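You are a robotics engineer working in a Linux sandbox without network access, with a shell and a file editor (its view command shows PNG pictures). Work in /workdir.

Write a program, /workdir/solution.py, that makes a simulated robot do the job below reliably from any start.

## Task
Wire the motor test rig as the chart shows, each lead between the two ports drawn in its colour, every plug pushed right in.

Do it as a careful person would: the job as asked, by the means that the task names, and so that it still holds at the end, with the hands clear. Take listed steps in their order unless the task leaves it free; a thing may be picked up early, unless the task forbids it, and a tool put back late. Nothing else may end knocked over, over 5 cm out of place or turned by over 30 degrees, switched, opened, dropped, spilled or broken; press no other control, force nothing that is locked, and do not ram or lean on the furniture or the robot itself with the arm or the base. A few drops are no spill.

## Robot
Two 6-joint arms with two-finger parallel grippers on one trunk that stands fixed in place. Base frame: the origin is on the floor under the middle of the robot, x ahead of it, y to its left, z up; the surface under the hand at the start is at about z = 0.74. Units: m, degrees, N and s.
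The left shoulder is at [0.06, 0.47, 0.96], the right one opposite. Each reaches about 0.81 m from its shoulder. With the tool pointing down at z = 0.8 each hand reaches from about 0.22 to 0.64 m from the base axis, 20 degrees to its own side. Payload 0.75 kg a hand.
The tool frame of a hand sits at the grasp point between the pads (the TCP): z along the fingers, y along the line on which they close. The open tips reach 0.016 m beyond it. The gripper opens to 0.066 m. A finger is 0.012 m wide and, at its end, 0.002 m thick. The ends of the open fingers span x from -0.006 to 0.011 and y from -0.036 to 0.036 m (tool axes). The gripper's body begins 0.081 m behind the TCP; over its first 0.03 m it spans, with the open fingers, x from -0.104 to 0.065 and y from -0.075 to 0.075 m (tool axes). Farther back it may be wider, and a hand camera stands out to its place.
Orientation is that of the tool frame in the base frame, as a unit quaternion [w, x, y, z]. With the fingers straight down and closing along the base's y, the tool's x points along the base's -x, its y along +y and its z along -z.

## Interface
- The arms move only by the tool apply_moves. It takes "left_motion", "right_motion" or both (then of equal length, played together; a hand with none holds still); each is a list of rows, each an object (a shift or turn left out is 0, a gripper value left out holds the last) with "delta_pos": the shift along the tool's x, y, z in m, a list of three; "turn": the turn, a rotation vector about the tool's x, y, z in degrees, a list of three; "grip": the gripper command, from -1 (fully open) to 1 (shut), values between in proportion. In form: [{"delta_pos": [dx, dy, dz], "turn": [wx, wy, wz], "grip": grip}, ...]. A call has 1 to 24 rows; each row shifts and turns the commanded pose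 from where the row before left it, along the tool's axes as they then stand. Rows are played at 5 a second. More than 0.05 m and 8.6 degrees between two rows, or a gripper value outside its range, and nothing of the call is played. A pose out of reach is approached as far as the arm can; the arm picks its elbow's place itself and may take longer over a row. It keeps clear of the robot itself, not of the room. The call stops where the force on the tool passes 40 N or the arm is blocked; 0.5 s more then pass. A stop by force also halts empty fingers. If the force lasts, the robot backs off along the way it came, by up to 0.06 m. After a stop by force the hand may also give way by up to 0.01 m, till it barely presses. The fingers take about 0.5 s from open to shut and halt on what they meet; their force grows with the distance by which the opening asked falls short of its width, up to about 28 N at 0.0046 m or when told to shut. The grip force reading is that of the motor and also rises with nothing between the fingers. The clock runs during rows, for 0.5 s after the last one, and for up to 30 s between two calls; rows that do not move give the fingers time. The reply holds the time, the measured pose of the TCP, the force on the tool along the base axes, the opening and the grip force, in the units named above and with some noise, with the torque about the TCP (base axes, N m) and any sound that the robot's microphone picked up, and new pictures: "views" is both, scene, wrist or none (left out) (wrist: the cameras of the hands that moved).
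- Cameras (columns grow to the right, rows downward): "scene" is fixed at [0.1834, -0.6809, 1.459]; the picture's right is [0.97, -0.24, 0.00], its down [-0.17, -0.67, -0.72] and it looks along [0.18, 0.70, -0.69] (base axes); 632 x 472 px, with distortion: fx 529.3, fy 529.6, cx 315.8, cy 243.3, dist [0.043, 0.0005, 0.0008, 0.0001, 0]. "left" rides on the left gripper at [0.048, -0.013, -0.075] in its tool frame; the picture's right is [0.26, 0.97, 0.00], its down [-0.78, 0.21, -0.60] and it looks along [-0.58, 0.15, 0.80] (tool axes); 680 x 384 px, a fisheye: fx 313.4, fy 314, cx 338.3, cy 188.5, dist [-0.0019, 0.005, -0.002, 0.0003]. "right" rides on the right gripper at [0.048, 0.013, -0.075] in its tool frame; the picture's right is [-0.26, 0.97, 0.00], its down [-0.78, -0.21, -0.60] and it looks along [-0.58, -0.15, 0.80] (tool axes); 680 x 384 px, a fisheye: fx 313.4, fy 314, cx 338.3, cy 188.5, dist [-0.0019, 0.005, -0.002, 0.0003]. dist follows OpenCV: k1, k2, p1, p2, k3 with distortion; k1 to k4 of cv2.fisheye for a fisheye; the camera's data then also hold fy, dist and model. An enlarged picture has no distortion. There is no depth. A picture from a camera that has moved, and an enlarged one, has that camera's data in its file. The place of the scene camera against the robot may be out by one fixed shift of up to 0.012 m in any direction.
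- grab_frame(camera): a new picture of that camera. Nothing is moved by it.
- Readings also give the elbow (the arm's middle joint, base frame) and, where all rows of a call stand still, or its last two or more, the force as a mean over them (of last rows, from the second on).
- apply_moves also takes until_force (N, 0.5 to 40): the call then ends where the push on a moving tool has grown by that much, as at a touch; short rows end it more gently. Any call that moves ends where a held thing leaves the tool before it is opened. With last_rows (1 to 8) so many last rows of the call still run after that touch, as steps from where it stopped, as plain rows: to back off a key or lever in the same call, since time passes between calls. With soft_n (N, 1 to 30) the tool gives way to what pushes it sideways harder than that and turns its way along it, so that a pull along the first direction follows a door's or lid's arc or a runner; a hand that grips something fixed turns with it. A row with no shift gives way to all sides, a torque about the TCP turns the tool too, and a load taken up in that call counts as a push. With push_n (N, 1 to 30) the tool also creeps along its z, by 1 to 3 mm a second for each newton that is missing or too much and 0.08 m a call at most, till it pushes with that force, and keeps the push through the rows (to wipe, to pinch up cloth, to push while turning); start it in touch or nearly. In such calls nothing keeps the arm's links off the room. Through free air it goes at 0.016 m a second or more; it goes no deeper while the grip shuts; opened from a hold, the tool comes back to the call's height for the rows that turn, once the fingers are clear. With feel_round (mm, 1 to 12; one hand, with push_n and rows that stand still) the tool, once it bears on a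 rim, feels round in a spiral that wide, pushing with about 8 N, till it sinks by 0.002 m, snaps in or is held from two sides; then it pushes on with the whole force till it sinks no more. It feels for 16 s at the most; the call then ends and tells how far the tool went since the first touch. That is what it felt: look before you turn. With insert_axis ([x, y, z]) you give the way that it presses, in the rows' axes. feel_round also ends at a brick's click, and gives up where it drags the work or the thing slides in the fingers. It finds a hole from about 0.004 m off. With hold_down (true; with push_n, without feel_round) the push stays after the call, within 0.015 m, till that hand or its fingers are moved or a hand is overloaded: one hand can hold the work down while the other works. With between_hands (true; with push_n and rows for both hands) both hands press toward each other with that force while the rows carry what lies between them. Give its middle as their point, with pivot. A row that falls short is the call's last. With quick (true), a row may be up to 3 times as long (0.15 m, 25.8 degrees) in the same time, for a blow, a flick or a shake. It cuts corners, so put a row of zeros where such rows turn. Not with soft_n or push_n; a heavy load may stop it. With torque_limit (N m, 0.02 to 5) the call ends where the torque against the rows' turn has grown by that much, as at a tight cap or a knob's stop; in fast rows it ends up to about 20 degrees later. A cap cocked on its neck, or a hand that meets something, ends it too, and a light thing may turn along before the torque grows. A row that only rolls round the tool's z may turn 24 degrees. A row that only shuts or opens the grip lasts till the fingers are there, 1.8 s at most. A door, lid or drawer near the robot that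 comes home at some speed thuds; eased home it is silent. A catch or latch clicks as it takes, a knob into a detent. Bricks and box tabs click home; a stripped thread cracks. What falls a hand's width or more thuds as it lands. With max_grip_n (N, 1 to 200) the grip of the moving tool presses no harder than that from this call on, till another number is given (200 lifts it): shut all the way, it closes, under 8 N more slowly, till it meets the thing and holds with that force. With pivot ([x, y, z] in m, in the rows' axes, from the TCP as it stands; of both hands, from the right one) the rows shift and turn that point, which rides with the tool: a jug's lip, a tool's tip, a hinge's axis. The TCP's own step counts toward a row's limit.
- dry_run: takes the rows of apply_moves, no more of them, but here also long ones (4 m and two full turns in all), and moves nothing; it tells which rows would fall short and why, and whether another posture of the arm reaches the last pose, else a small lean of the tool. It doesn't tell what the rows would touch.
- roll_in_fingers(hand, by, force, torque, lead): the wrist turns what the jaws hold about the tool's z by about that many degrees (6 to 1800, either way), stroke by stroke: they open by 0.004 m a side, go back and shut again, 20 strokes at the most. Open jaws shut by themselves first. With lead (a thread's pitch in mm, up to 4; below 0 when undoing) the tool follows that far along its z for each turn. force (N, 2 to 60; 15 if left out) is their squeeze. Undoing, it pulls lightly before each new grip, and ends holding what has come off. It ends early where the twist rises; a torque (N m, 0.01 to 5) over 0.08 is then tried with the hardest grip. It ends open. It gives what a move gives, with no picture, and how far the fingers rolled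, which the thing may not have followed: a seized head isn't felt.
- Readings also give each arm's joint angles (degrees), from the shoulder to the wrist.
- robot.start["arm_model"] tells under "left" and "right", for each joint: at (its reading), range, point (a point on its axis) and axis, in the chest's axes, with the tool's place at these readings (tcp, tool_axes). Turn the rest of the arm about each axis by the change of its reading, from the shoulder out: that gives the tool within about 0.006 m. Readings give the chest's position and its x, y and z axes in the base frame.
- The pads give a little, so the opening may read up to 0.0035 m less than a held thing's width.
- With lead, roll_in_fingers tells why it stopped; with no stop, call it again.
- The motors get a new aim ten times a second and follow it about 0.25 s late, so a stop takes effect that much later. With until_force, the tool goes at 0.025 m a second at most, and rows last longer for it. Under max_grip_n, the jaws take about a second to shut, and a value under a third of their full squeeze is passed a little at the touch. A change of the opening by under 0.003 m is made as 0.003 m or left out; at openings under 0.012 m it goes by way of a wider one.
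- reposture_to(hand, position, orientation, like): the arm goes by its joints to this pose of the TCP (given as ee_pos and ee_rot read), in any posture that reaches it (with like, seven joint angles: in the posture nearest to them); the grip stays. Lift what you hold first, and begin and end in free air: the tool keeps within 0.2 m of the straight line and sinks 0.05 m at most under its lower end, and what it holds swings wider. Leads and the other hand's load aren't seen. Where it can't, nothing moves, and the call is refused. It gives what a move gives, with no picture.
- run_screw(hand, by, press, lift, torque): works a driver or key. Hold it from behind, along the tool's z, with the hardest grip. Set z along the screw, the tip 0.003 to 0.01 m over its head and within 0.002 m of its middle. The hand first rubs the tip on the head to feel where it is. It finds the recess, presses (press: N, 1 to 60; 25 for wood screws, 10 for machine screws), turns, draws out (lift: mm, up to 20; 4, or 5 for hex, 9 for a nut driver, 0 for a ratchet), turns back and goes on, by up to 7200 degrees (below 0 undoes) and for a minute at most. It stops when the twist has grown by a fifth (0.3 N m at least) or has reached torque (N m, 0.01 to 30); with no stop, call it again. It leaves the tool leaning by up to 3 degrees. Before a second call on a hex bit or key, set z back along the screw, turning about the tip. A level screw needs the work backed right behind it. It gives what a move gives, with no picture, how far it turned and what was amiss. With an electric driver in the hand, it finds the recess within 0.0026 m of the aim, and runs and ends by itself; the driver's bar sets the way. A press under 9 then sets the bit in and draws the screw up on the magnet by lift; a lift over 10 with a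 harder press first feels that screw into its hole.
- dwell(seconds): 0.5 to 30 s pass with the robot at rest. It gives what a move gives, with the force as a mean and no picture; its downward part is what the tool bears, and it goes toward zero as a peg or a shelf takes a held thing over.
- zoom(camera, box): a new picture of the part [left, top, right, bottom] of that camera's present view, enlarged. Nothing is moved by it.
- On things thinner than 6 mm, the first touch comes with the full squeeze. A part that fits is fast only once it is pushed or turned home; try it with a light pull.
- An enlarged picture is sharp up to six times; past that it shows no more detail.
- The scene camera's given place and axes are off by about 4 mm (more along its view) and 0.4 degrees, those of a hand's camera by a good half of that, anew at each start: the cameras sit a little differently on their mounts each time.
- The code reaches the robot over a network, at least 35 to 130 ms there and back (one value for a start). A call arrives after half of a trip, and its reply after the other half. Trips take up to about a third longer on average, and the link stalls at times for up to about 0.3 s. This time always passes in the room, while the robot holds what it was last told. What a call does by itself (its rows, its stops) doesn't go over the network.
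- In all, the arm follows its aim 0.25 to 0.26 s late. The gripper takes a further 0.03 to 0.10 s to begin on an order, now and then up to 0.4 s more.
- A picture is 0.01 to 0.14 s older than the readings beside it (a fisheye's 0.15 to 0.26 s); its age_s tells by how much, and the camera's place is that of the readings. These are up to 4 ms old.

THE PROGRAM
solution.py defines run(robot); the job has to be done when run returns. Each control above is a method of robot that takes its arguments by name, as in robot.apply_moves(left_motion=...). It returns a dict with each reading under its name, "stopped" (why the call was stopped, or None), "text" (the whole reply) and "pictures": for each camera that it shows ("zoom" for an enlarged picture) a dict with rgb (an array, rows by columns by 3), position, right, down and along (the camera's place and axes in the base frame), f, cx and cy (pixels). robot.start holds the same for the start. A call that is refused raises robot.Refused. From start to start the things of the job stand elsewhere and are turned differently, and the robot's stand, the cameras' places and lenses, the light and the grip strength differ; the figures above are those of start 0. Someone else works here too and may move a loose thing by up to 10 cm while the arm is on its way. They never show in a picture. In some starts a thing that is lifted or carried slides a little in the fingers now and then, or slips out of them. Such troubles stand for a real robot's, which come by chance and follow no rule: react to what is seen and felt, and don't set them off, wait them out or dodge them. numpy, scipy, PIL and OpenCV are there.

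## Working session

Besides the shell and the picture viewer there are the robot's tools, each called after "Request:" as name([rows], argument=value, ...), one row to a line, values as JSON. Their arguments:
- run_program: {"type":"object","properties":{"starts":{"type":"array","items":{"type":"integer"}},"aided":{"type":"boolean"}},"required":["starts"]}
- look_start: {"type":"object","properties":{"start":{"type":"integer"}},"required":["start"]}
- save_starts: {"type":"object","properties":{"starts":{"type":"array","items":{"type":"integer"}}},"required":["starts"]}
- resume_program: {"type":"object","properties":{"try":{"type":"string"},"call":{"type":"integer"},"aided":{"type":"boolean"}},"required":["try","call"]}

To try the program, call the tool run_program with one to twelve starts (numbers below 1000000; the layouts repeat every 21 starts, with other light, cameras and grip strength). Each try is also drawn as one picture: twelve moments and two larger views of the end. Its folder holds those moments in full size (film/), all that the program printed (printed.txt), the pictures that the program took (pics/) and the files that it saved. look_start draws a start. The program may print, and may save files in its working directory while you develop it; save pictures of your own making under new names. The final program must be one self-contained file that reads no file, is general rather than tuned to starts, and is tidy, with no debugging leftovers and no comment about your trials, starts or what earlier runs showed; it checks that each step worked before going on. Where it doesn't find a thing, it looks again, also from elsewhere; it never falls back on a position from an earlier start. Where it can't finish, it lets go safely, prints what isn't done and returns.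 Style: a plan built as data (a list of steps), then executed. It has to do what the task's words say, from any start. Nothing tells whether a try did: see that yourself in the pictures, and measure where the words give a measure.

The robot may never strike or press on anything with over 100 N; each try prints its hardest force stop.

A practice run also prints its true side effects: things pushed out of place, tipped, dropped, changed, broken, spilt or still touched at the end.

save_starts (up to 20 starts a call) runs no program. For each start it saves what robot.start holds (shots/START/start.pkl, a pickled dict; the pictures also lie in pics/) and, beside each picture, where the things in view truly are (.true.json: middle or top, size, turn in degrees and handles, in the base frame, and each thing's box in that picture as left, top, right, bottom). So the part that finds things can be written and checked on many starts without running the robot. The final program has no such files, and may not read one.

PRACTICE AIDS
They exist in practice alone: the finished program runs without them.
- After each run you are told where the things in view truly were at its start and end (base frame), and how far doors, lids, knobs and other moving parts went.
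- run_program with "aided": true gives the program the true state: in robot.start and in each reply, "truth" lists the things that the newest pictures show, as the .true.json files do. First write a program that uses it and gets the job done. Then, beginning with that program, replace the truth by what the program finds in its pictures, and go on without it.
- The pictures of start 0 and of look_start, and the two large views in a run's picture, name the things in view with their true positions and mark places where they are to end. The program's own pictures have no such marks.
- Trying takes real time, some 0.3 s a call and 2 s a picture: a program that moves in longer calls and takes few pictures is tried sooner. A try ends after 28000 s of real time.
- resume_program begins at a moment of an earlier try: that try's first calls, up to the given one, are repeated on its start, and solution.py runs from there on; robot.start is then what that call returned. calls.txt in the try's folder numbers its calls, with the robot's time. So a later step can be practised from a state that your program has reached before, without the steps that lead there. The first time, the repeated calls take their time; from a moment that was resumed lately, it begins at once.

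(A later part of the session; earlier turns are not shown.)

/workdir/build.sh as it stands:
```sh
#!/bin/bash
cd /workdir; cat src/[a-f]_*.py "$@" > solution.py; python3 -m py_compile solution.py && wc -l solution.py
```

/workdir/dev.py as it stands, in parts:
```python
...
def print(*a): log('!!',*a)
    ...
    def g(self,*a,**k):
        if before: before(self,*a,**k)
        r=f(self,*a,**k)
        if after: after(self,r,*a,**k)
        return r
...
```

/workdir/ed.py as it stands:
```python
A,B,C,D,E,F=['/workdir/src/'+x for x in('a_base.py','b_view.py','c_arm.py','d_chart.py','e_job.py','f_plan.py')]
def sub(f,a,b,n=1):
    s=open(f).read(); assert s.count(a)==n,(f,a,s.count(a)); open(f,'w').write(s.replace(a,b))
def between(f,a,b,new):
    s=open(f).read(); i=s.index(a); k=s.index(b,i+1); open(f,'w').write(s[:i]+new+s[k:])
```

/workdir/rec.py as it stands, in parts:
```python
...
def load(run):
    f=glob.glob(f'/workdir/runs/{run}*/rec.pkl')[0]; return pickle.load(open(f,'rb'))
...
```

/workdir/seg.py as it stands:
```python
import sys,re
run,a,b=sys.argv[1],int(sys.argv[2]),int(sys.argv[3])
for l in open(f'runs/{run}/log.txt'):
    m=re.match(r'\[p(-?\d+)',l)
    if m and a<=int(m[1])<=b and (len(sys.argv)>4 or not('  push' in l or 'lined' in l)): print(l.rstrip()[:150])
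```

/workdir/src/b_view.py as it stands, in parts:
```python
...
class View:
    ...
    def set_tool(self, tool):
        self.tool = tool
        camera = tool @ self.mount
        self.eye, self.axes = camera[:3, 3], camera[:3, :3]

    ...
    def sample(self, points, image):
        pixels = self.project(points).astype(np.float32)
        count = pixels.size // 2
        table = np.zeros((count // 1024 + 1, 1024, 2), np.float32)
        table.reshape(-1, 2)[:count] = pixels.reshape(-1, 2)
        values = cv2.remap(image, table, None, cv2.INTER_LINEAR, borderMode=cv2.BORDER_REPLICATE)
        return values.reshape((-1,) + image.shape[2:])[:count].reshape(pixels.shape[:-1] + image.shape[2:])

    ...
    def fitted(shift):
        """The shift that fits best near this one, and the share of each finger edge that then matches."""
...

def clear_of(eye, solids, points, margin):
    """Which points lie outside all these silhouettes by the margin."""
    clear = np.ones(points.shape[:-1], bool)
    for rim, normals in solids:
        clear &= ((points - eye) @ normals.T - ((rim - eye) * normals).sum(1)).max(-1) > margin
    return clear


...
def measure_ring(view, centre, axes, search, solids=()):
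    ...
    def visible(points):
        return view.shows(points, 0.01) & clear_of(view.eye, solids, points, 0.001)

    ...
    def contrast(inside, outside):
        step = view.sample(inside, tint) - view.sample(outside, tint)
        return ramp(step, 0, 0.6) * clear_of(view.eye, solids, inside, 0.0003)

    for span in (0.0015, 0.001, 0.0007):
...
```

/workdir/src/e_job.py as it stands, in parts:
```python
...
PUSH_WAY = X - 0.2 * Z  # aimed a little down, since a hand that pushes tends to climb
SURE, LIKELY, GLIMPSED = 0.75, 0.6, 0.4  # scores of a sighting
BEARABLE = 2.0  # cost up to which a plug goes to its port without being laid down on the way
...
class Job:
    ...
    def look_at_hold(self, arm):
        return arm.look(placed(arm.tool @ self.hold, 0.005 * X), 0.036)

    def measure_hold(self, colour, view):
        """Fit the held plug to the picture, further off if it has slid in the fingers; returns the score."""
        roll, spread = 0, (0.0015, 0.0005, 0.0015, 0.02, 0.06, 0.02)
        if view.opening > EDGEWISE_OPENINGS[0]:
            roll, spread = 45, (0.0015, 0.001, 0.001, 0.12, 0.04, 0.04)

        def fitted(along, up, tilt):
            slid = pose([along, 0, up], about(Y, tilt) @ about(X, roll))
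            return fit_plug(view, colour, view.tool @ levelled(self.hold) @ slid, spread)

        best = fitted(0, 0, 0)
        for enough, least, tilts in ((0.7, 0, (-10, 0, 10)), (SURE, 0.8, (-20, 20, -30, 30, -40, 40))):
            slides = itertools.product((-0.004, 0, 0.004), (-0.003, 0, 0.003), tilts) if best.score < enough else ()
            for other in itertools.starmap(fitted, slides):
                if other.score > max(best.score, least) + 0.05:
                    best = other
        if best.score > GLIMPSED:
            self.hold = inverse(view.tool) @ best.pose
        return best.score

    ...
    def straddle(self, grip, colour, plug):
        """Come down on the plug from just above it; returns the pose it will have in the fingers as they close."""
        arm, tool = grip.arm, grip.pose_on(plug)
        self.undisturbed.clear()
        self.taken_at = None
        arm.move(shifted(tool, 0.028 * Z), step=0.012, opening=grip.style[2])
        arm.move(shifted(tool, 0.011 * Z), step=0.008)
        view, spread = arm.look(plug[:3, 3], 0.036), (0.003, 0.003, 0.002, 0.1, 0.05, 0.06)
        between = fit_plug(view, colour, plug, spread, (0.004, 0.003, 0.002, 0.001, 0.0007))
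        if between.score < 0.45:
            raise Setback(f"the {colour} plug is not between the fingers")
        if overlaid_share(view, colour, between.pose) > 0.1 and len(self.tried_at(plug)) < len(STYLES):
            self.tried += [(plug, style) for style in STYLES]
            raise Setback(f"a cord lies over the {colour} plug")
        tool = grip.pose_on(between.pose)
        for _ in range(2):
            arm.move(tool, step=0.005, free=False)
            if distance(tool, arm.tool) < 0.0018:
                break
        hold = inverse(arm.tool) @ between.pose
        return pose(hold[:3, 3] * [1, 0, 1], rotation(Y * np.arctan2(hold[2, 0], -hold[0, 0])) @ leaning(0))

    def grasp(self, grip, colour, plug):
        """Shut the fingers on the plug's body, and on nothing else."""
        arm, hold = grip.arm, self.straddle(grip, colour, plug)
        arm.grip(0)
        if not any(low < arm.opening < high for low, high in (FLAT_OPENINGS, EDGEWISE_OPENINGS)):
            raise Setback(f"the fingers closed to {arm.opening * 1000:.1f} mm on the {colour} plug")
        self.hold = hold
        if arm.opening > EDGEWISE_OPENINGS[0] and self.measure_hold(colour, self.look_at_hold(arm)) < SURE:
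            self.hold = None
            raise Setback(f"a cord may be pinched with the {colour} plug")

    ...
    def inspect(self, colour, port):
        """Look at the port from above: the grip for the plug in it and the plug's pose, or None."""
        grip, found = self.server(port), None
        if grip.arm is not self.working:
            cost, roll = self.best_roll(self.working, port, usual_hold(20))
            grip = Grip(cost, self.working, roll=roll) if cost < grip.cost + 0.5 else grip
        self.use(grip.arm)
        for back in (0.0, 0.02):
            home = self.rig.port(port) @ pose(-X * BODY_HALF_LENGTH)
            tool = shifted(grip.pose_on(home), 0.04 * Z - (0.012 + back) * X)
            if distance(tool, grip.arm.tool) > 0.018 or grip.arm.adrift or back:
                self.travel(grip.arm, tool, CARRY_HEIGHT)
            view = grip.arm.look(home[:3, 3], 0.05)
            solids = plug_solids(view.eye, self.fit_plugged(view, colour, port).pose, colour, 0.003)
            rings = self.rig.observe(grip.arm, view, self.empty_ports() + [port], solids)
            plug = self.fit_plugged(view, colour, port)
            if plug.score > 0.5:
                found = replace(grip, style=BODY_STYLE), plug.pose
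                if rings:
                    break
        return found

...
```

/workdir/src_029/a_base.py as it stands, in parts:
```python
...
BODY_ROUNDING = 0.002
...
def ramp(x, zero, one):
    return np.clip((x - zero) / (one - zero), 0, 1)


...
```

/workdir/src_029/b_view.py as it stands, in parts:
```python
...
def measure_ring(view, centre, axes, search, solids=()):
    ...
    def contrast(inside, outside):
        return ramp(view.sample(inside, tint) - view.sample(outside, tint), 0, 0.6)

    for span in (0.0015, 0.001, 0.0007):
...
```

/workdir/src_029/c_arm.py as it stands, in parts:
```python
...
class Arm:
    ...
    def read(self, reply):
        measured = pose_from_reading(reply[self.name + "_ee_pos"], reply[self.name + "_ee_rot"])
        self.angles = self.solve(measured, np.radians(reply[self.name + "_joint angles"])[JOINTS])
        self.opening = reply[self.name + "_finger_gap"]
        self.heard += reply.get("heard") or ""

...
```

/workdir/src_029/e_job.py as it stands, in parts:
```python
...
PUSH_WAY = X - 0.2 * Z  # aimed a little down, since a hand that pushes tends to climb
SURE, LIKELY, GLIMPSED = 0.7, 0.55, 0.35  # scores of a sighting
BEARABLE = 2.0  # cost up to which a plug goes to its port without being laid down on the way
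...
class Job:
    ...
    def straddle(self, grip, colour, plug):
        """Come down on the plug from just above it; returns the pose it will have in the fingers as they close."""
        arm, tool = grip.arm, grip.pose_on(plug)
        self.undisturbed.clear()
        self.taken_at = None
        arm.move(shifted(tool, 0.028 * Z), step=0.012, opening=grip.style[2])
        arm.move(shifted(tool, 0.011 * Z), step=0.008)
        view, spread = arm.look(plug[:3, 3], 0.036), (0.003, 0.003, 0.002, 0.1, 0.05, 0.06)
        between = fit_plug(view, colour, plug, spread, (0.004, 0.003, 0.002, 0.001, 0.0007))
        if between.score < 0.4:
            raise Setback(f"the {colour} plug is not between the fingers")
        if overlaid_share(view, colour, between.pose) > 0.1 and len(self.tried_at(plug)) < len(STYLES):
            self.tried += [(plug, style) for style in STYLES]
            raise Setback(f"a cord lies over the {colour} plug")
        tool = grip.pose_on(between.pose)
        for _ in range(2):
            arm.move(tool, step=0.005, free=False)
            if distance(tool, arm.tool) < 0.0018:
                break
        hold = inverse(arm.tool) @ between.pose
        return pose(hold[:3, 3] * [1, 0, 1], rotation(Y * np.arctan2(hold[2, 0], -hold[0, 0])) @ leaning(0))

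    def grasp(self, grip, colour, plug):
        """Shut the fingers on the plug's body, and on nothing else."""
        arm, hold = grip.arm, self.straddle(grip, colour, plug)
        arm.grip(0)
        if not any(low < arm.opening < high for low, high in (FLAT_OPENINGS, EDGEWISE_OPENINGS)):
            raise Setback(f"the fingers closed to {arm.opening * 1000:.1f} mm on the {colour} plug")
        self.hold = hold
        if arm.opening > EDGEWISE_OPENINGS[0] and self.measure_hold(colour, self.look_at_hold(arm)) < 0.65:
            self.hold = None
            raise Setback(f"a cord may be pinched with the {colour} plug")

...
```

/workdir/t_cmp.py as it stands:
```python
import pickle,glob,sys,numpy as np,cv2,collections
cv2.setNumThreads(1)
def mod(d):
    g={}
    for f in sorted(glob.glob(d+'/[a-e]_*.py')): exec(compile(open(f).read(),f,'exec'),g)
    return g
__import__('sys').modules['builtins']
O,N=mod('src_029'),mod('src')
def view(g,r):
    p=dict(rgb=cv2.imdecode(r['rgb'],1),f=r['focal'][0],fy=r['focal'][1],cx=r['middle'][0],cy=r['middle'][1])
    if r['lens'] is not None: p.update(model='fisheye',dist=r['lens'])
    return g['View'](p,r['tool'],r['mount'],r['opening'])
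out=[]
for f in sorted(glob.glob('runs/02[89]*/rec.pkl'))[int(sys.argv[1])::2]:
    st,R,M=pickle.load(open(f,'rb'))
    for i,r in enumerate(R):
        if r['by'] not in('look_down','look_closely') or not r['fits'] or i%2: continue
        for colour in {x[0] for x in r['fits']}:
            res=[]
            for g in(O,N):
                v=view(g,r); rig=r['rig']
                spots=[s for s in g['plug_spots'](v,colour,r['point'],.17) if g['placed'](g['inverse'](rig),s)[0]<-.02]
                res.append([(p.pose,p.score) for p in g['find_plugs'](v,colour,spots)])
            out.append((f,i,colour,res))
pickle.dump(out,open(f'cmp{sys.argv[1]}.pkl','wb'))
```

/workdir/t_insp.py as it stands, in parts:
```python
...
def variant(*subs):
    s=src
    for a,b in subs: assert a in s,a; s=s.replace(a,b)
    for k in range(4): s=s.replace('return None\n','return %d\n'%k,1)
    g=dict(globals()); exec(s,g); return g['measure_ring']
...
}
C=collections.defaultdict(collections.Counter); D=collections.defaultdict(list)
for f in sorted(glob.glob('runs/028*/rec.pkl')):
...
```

```bash
cd /workdir && python3 - <<'EOF'
from ed import *
between(E,'''        best = fitted(0, 0, 0)
''','''        if best.score > GLIMPSED:
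            self.hold''','''        best = fitted(0, 0, 0)
        if best.score < 0.8:
            for slide in itertools.product((-0.004, 0, 0.004), (-0.003, 0, 0.003), range(-40, 41, 10)):
                other = fitted(*slide)
                if other.score > best.score + 0.05 and (abs(slide[2]) <= 10 or other.score > 0.85):
                    best = other
''')
EOF
cat > t_cmp3.py <<'EOF'
exec(open('t_cmp.py').read().split('out=[]')[0])
class J: pass
n=0;S=[]
for f in sorted(glob.glob('runs/02[5-9]*/rec.pkl'))[int(sys.argv[1])::2]:
    st,R,M=pickle.load(open(f,'rb'))
    for i,r in enumerate(R):
        if r['by'] not in('look_at_pin','look_at_hold') or not r['fits']: continue
        c,tool,guess,spread,p,s,by=r['fits'][0]
        if s>.74 or r['opening']>.014: continue
        res=[]
        for g in(O,N):
            v=view(g,r); v.set_tool(tool); j=J(); j.hold=g['inverse'](tool)@guess; sc=g['Job'].measure_hold(j,c,v); res.append((sc,j.hold))
        n+=1; d=[g['placed'](h,g['pin_tip'](c)) for _,h in res]; S.append(res[1][0])
        if np.linalg.norm(d[0]-d[1])>.0012:
            h0=g['inverse'](tool)@guess
            print(f.split('/')[1],i,c,r['by'][8:],'guess %.0f'%np.degrees(g['rotation_vector'](h0[:3,:3]@g['leaning'](0).T))[1],*['| %.2f %s %.0f'%(sc,(h[:3,3]*1000).round(1),np.degrees(g['rotation_vector'](h[:3,:3]@g['leaning'](0).T))[1]) for sc,h in res])
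print(n,np.percentile(S,[1,5,25,50,75]))
EOF
(python3 t_cmp3.py 0 > o0.txt & python3 t_cmp3.py 1 > o1.txt; wait); cat o0.txt o1.txt | cut -c1-130 | head -60
```

```text
025_start76 101 yellow pin guess 20 | 0.71 [ 1.   0.2 14.4] 20 | 0.84 [ 2.2 -0.2 12. ] 22
025_start82 95 yellow pin guess 26 | 0.65 [ 1.8 -0.3 16.3] 26 | 0.75 [ 1.1 -0.6 18.2] 22
025_start82 96 yellow pin guess 26 | 0.62 [ 1.7 -0.3 16.6] 25 | 0.74 [ 0.9 -0.6 18.4] 22
025_start82 97 yellow pin guess 25 | 0.67 [ 1.5 -0.4 17. ] 25 | 0.80 [ 1.5 -0.8 18.8] 29
025_start82 98 yellow pin guess 25 | 0.66 [ 1.5 -0.4 17.1] 25 | 0.75 [ 2.6 -0.3 15.7] 31
025_start82 99 yellow pin guess 25 | 0.64 [ 1.4 -0.4 17.3] 24 | 0.80 [ 1.4 -0.9 19.3] 28
025_start82 100 yellow pin guess 25 | 0.66 [ 1.3 -0.5 17.5] 24 | 0.75 [ 1.4 -0.9 19.4] 29
025_start82 101 yellow pin guess 24 | 0.62 [ 1.2 -0.5 17.9] 24 | 0.78 [ 2.  -0.3 16.1] 27
026_start86 60 white pin guess 25 | 0.71 [ 2.5  0.1 14.4] 22 | 0.92 [ 2.  -0.1  8.2] 45
026_start88 60 white pin guess 21 | 0.72 [ 2.9  0.2 14.9] 20 | 0.93 [ 1.2  0.2 11.1] 43
026_start94 59 yellow hold guess 30 | 0.61 [-4.1  0.7 19.8] 32 | 0.84 [-6.   0.  23.6] 29
026_start96 184 blue hold guess 20 | 0.65 [-1.3  0.2 12.9] 17 | 0.88 [-2.5 -0.2 17. ] 3
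026_start96 185 blue pin guess 17 | 0.66 [-1.   0.3 12.6] 13 | 0.93 [-2.1  0.  15.8] 1
026_start96 186 blue pin guess 12 | 0.62 [-1.   0.3 13.1] 10 | 0.84 [-2.4 -0.1 16.5] 0
026_start96 187 blue pin guess 10 | 0.72 [-1.2  0.2 13.7] 8 | 0.90 [-2.4 -0.1 16.6] -0
027_start100 26 black pin guess 25 | 0.72 [ 1.5  0.2 13.8] 23 | 0.86 [ 2.2 -0.1 12.5] 24
027_start98 33 black pin guess 20 | 0.67 [ 2.5  0.3 14. ] 21 | 0.86 [-1.5  0.5 12. ] 47
028_start106 43 white pin guess 23 | 0.65 [ 0.8  0.2 13.6] 23 | 0.86 [-3.6  0.6 14.1] 42
028_start112 145 white pin guess 25 | 0.69 [ 0.2  0.1 13.3] 25 | 0.89 [-1.9  0.2  9.8] 46
028_start114 48 white pin guess 20 | 0.66 [ 0.7  0.3 13.9] 20 | 0.93 [-2.5  0.6 12.8] 40
029_start119 49 white pin guess 20 | 0.68 [ 1.1  0.2 14.7] 19 | 0.92 [-1.5  0.4 12.6] 41
029_start128 86 yellow hold guess 21 | 0.54 [-4.6 -0.3 19.7] 18 | 0.63 [-3.7 -0.5 18.5] 18
029_start130 146 yellow pin guess 20 | 0.65 [ 1.1 -0.  12.7] 12 | 0.98 [ 0.6 -0.2 15.7] -2
258 [0.71344423 0.74619276 0.81355932 0.83847249 0.86153846]
025_start73 103 white hold guess 30 | 0.43 [-3.3  0.2 14.4] 45 | 0.50 [-0.9  0.2 11.7] 44
025_start73 118 white pin guess 21 | 0.66 [ 0.6  0.2 14.5] 21 | 0.93 [-0.9  0.2 10.4] 43
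025_start73 132 white pin guess 20 | 0.67 [ 2.   0.2 12.6] 20 | 0.93 [ 1.7 -0.1  6.3] 44
025_start75 49 white pin guess 20 | 0.70 [ 1.6  0.1 14.2] 19 | 0.88 [-0.4  0.3 11.1] 41
025_start75 110 red pin guess 19 | 0.69 [ 1.3  0.2 14.1] 19 | 0.84 [ 2.3 -0.2 12. ] 21
026_start92 35 black pin guess 21 | 0.72 [ 2.8  0.3 12.2] 21 | 0.84 [ 3.5  0.1 10.7] 22
026_start92 48 white pin guess 20 | 0.70 [ 0.8  0.2 13.1] 19 | 0.86 [-1.7  0.4 10.7] 41
026_start92 63 green hold guess 25 | 0.67 [ 1.5 -0.2 14.6] 24 | 0.84 [ 2.3  0.1 13. ] 25
026_start92 89 yellow pin guess 24 | 0.68 [ 0.7  0.2 14.1] 23 | 0.84 [-0.4  0.7 16.6] 21
026_start95 28 black pin guess 15 | 0.72 [ 1.4  0.2 13.6] 11 | 0.89 [ 1.6  0.2 12.9] 15
026_start97 35 white pin guess 20 | 0.68 [ 1.1  0.2 14.1] 20 | 1.00 [-2.3  0.5 13.4] 39
027_start101 37 white pin guess 32 | 0.84 [ 0.8  0.4 19.4] 0 | 0.90 [ 1.1  0.4 19.8] -11
027_start101 142 black hold guess 20 | 0.67 [ 2.6 -0.3 15. ] 21 | 0.88 [ 1.7 -0.1 11.2] 40
027_start101 157 black pin guess 20 | 0.68 [ 1.2  0.4 14.2] 21 | 0.82 [-0.1  0.8 16.7] 19
027_start105 125 blue pin guess 15 | 0.65 [-6.   0.1 18.5] 15 | 0.82 [-8.2 -0.5 22.1] 13
027_start105 126 blue pin guess 15 | 0.67 [-6.2  0.  18.8] 15 | 0.95 [-7.  -0.3 20.4] 14
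027_start87 46 white hold guess 25 | 0.79 [ 1.2 -0.2  8.4] 48 | 0.82 [ 1.8  0.1 14.6] 25
027_start93 47 white pin guess 20 | 0.67 [ 1.   0.3 14.8] 19 | 0.93 [-2.2  0.6 13.8] 40
027_start93 54 white pin guess 20 | 0.70 [ 1.9  0.2 12.4] 20 | 0.90 [1.4 0.  6.3] 44
027_start99 52 white hold guess 15 | 0.66 [ 1.2  0.2 14.9] 15 | 0.88 [-2.5  0.3 14.2] 38
027_start99 53 white pin guess 15 | 0.68 [ 1.6  0.1 16. ] 15 | 0.94 [-0.3  0.3 13. ] 38
028_start109 55 white pin guess 21 | 0.63 [ 1.3  0.3 14.3] 20 | 0.87 [-0.4  0.2 10.3] 43
028_start111 55 white pin guess 23 | 0.64 [ 1.6  0.3 13.5] 22 | 0.93 [-0.5  0.4  9.9] 45
028_start117 47 white pin guess 20 | 0.68 [ 1.1  0.1 12.9] 20 | 0.96 [-2.4  0.4 12.1] 40
029_start120 138 blue pin guess 18 | 0.68 [ 0.7  0.3 14.6] 18 | 0.83 [ 0.1  0.7 16.4] 16
029_start122 75 yellow hold guess 20 | 0.33 [ 0.6  0.  13.8] 20 | 0.42 [-3.2 -0.1 15.9] 11
029_start124 48 white pin guess 25 | 0.65 [ 2.6  0.4 15.9] 23 | 0.90 [-0.2  0.4 13.3] 46
029_start127 57 green pin guess 25 | 0.65 [ 1.4  0.3 14.1] 26 | 0.88 [ 2.5 -0.2 11.8] 27
029_start127 127 blue pin guess 15 | 0.65 [ 1.6  0.5 15. ] 14 | 0.70 [ 2.3  0.3 13.9] 15
029_start131 62 white pin guess 20 | 0.67 [ 1.4  0.3 13.5] 20 | 0.85 [-1.8  0.5 12.4] 40
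303 [0.55569444 0.70404538 0.8031545  0.83098592 0.85915493]
```

```bash
cd /workdir && cp src_029/b_view.py src/b_view.py && python3 - <<'EOF'
from ed import *
sub(B,'''def clear_of(eye, solids, points, margin):
''','''def clear_of(eye, solids, points, margin):
    """Which points are seen further than the margin outside the solids, not counting their rounding."""
''')
sub(B,'clear_of(view.eye, solids, points, 0.001)','clear_of(view.eye, solids, points, BODY_ROUNDING + 0.001)')
sub(B,'''        return ramp(view.sample(inside, tint) - view.sample(outside, tint), 0, 0.6)
''','''        step = view.sample(inside, tint) - view.sample(outside, tint)
        return ramp(step, 0, 0.6) * clear_of(view.eye, solids, inside, BODY_ROUNDING + 0.0003)
''')
sub(E,'SURE, LIKELY, GLIMPSED = 0.75, 0.6, 0.4','SURE, LIKELY, GLIMPSED = 0.7, 0.55, 0.35')
sub(E,'if between.score < 0.45:','if between.score < 0.4:')
sub(E,'self.look_at_hold(arm)) < SURE:','self.look_at_hold(arm)) < 0.65:')
sub(E,'if plug.score > 0.5:','if plug.score > 0.45:')
between(E,'''        best = fitted(0, 0, 0)
''','''        if best.score > GLIMPSED:
            self.hold''','''        best = fitted(0, 0, 0)
        for enough, least, tilts in ((0.6, 0, (-10, 0, 10)), (0.73, SURE, (-15, -25, -35, -45))):
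            slides = itertools.product((-0.004, 0, 0.004), (-0.003, 0, 0.003), tilts) if best.score < enough else ()
            for other in itertools.starmap(fitted, slides):
                if other.score > max(best.score, least) + 0.05:
                    best = other
''')
sub(E,'''"""Fit the held plug to the picture, further off if it has slid in the fingers; returns the score."""''','''"""Fit the held plug to the picture, also as slid in the fingers or tipped up by its cord; returns the score."""''')
EOF
(python3 t_cmp3.py 0 > o0.txt & python3 t_cmp3.py 1 > o1.txt; wait); cat o0.txt o1.txt | cut -c1-130 | head -40; diff src_029/b_view.py src/b_view.py
```

```text
025_start82 162 blue pin guess 20 | 0.78 [ 3.9 -0.5 18.5] -2 | 0.59 [ 4.9 -0.1 15.6] 9
026_start96 184 blue hold guess 20 | 0.65 [-1.3  0.2 12.9] 17 | 0.80 [-2.7 -0.2 17. ] 4
026_start96 185 blue pin guess 17 | 0.66 [-1.   0.3 12.6] 13 | 0.79 [-2.   0.  15.5] 2
026_start96 187 blue pin guess 10 | 0.72 [-1.2  0.2 13.7] 8 | 0.78 [-2.1 -0.  16.1] -0
029_start130 146 yellow pin guess 20 | 0.65 [ 1.1 -0.  12.7] 12 | 0.84 [ 0.6 -0.2 15.5] -2
258 [0.58864039 0.63419476 0.69309743 0.71751918 0.73469388]
027_start101 37 white pin guess 32 | 0.84 [ 0.8  0.4 19.4] 0 | 0.83 [ 1.8  0.2 18.8] -12
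027_start105 124 blue hold guess 15 | 0.68 [-5.6  0.1 18.1] 15 | 0.80 [-7.9 -0.6 21.7] 13
027_start105 126 blue pin guess 15 | 0.67 [-6.2  0.  18.8] 15 | 0.78 [-7.1 -0.3 20.5] 13
027_start87 46 white hold guess 25 | 0.79 [ 1.2 -0.2  8.4] 48 | 0.64 [ 1.9  0.1 14.4] 25
303 [0.49449438 0.63726568 0.68181818 0.7047619  0.72527473]
174a175
>     """Which points are seen further than the margin outside the solids, not counting their rounding."""
431c432
<         return view.shows(points, 0.01) & clear_of(view.eye, solids, points, 0.001)
---
>         return view.shows(points, 0.01) & clear_of(view.eye, solids, points, BODY_ROUNDING + 0.001)
447c448,449
<         return ramp(view.sample(inside, tint) - view.sample(outside, tint), 0, 0.6)
---
>         step = view.sample(inside, tint) - view.sample(outside, tint)
>         return ramp(step, 0, 0.6) * clear_of(view.eye, solids, inside, BODY_ROUNDING + 0.0003)
```

```bash
cd /workdir && python3 - <<'EOF'
from ed import *
sub(E,'(0.73, SURE, (-15, -25, -35, -45))','(0.73, SURE, range(-12, -45, -8))')
sub(E,'''"""Fit the held plug to the picture, also as slid in the fingers or tipped up by its cord; returns the score."""''','''"""Fit the held plug to the picture, also as if slid or tipped up in the fingers; returns the score."""''')
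s=open('t_insp.py').read()
i=s.index("CT="); k=s.index("C=collections")
open('t_insp.py','w').write(s[:i]+"VAR={'now':variant()}\n"+s[k:])
EOF
(python3 t_cmp3.py 0 > o0.txt & python3 t_cmp3.py 1 > o1.txt; wait); cat o0.txt o1.txt | cut -c1-130 | head -20; python3 t_insp.py; ./build.sh dev.py
```

```text
025_start76 233 black hold guess 20 | 0.71 [ 3.7  0.3 21.3] 20 | 0.79 [ 2.5  0.7 23.5] 19
026_start96 184 blue hold guess 20 | 0.65 [-1.3  0.2 12.9] 17 | 0.81 [-2.7 -0.2 16.9] 4
026_start96 185 blue pin guess 17 | 0.66 [-1.   0.3 12.6] 13 | 0.77 [-1.2  0.2 13.7] 7
026_start96 187 blue pin guess 10 | 0.72 [-1.2  0.2 13.7] 8 | 0.78 [-2.1 -0.1 16.4] -1
029_start130 146 yellow pin guess 20 | 0.65 [ 1.1 -0.  12.7] 12 | 0.82 [ 1.2 -0.1 14.5] -1
258 [0.60124851 0.63617936 0.69341578 0.71819853 0.73520553]
026_start95 28 black pin guess 15 | 0.72 [ 1.4  0.2 13.6] 11 | 0.79 [-0.1  0.7 16.8] 5
027_start101 37 white pin guess 32 | 0.84 [ 0.8  0.4 19.4] 0 | 0.84 [ 1.9  0.2 18.7] -12
027_start105 124 blue hold guess 15 | 0.68 [-5.6  0.1 18.1] 15 | 0.80 [-7.9 -0.6 21.6] 13
027_start105 126 blue pin guess 15 | 0.67 [-6.2  0.  18.8] 15 | 0.78 [-7.  -0.3 20.4] 14
027_start87 46 white hold guess 25 | 0.79 [ 1.2 -0.2  8.4] 48 | 0.64 [ 1.9  0.1 14.4] 25
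303 [0.49449438 0.63726568 0.68181818 0.7047619  0.7257326 ]
now {'ok': 308, 2: 20, 3: 1, 1: 3} x 0.09 sd 0.43 [-1.4 -0.3  0.3  2.4]
now/fit {'ok': 318, 2: 14} x 0.03 sd 0.14 [-1.4 -0.2  0.2  0.3]
1961 solution.py
```

```bash
cd /workdir && for a in "026_start95 28 30" "027_start105 124 128" "026_start96 184 188"; do python3 seg.py $a v | grep -E "hold|lined|push" | head -5 | cut -c1-140; echo; done
```

```text
[p30 c78]  lined tip [-2.2 -0.  -0.7] rot [ 0.1  0.3 -0.1] F [ 7. -2. -3.]  [ 1.4  0.2 13.2] [ 0.1 14.9 -0.1] 0.87 [1]
[p30 c79]   push 3 tip [ 5.9  0.1 -1.5] rot [-0.   0.6  0.2] F [-12.   1.   0.]
[p30 c80]   push 13 tip [13.3  0.3 -1.1] rot [-0.1  0.4  0.2] F [-1. -3. -5.]
[p30 c81]   push 16 tip [13.7  0.5 -1.1] rot [0.1 0.3 0.5] F [-4. -3. -4.]
[p30 c82]   push 16 tip [15.3  0.4 -0.8] rot [-0.1 -0.3  0.3] F [ 4. -4. -9.]

[p124 c397]  hold [-5.6  0.1 18.2] [ 0.3 14.7  0.8] 0.0109 0.69
[p127 c404]  lined tip [-3.6 -0.2 -0.7] rot [-0.1 -0.1  0.3] F [-6. -8.  2.]  [-6.4 -0.  19.1] [ 0.1 14.7  0.2] 0.73 [7]
[p127 c405]   push 3 tip [ 6.3  0.1 -0.1] rot [-0.2  0.3 -0.2] F [-13. -10.   0.]
[p127 c406]   push 13 tip [17.6 -0.3  0.5] rot [ 0.1 -0.4 -0.2] F [-9. -0.  0.] snap
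[p127 c407]   push 18 tip [17.8 -0.4  0.2] rot [ 0.3 -0.1 -0.1] F [-19.  -4.   1.]

[p184 c611]  hold [-1.3  0.2 12.9] [ 0.4 16.9  1.1] 0.011 0.61
```

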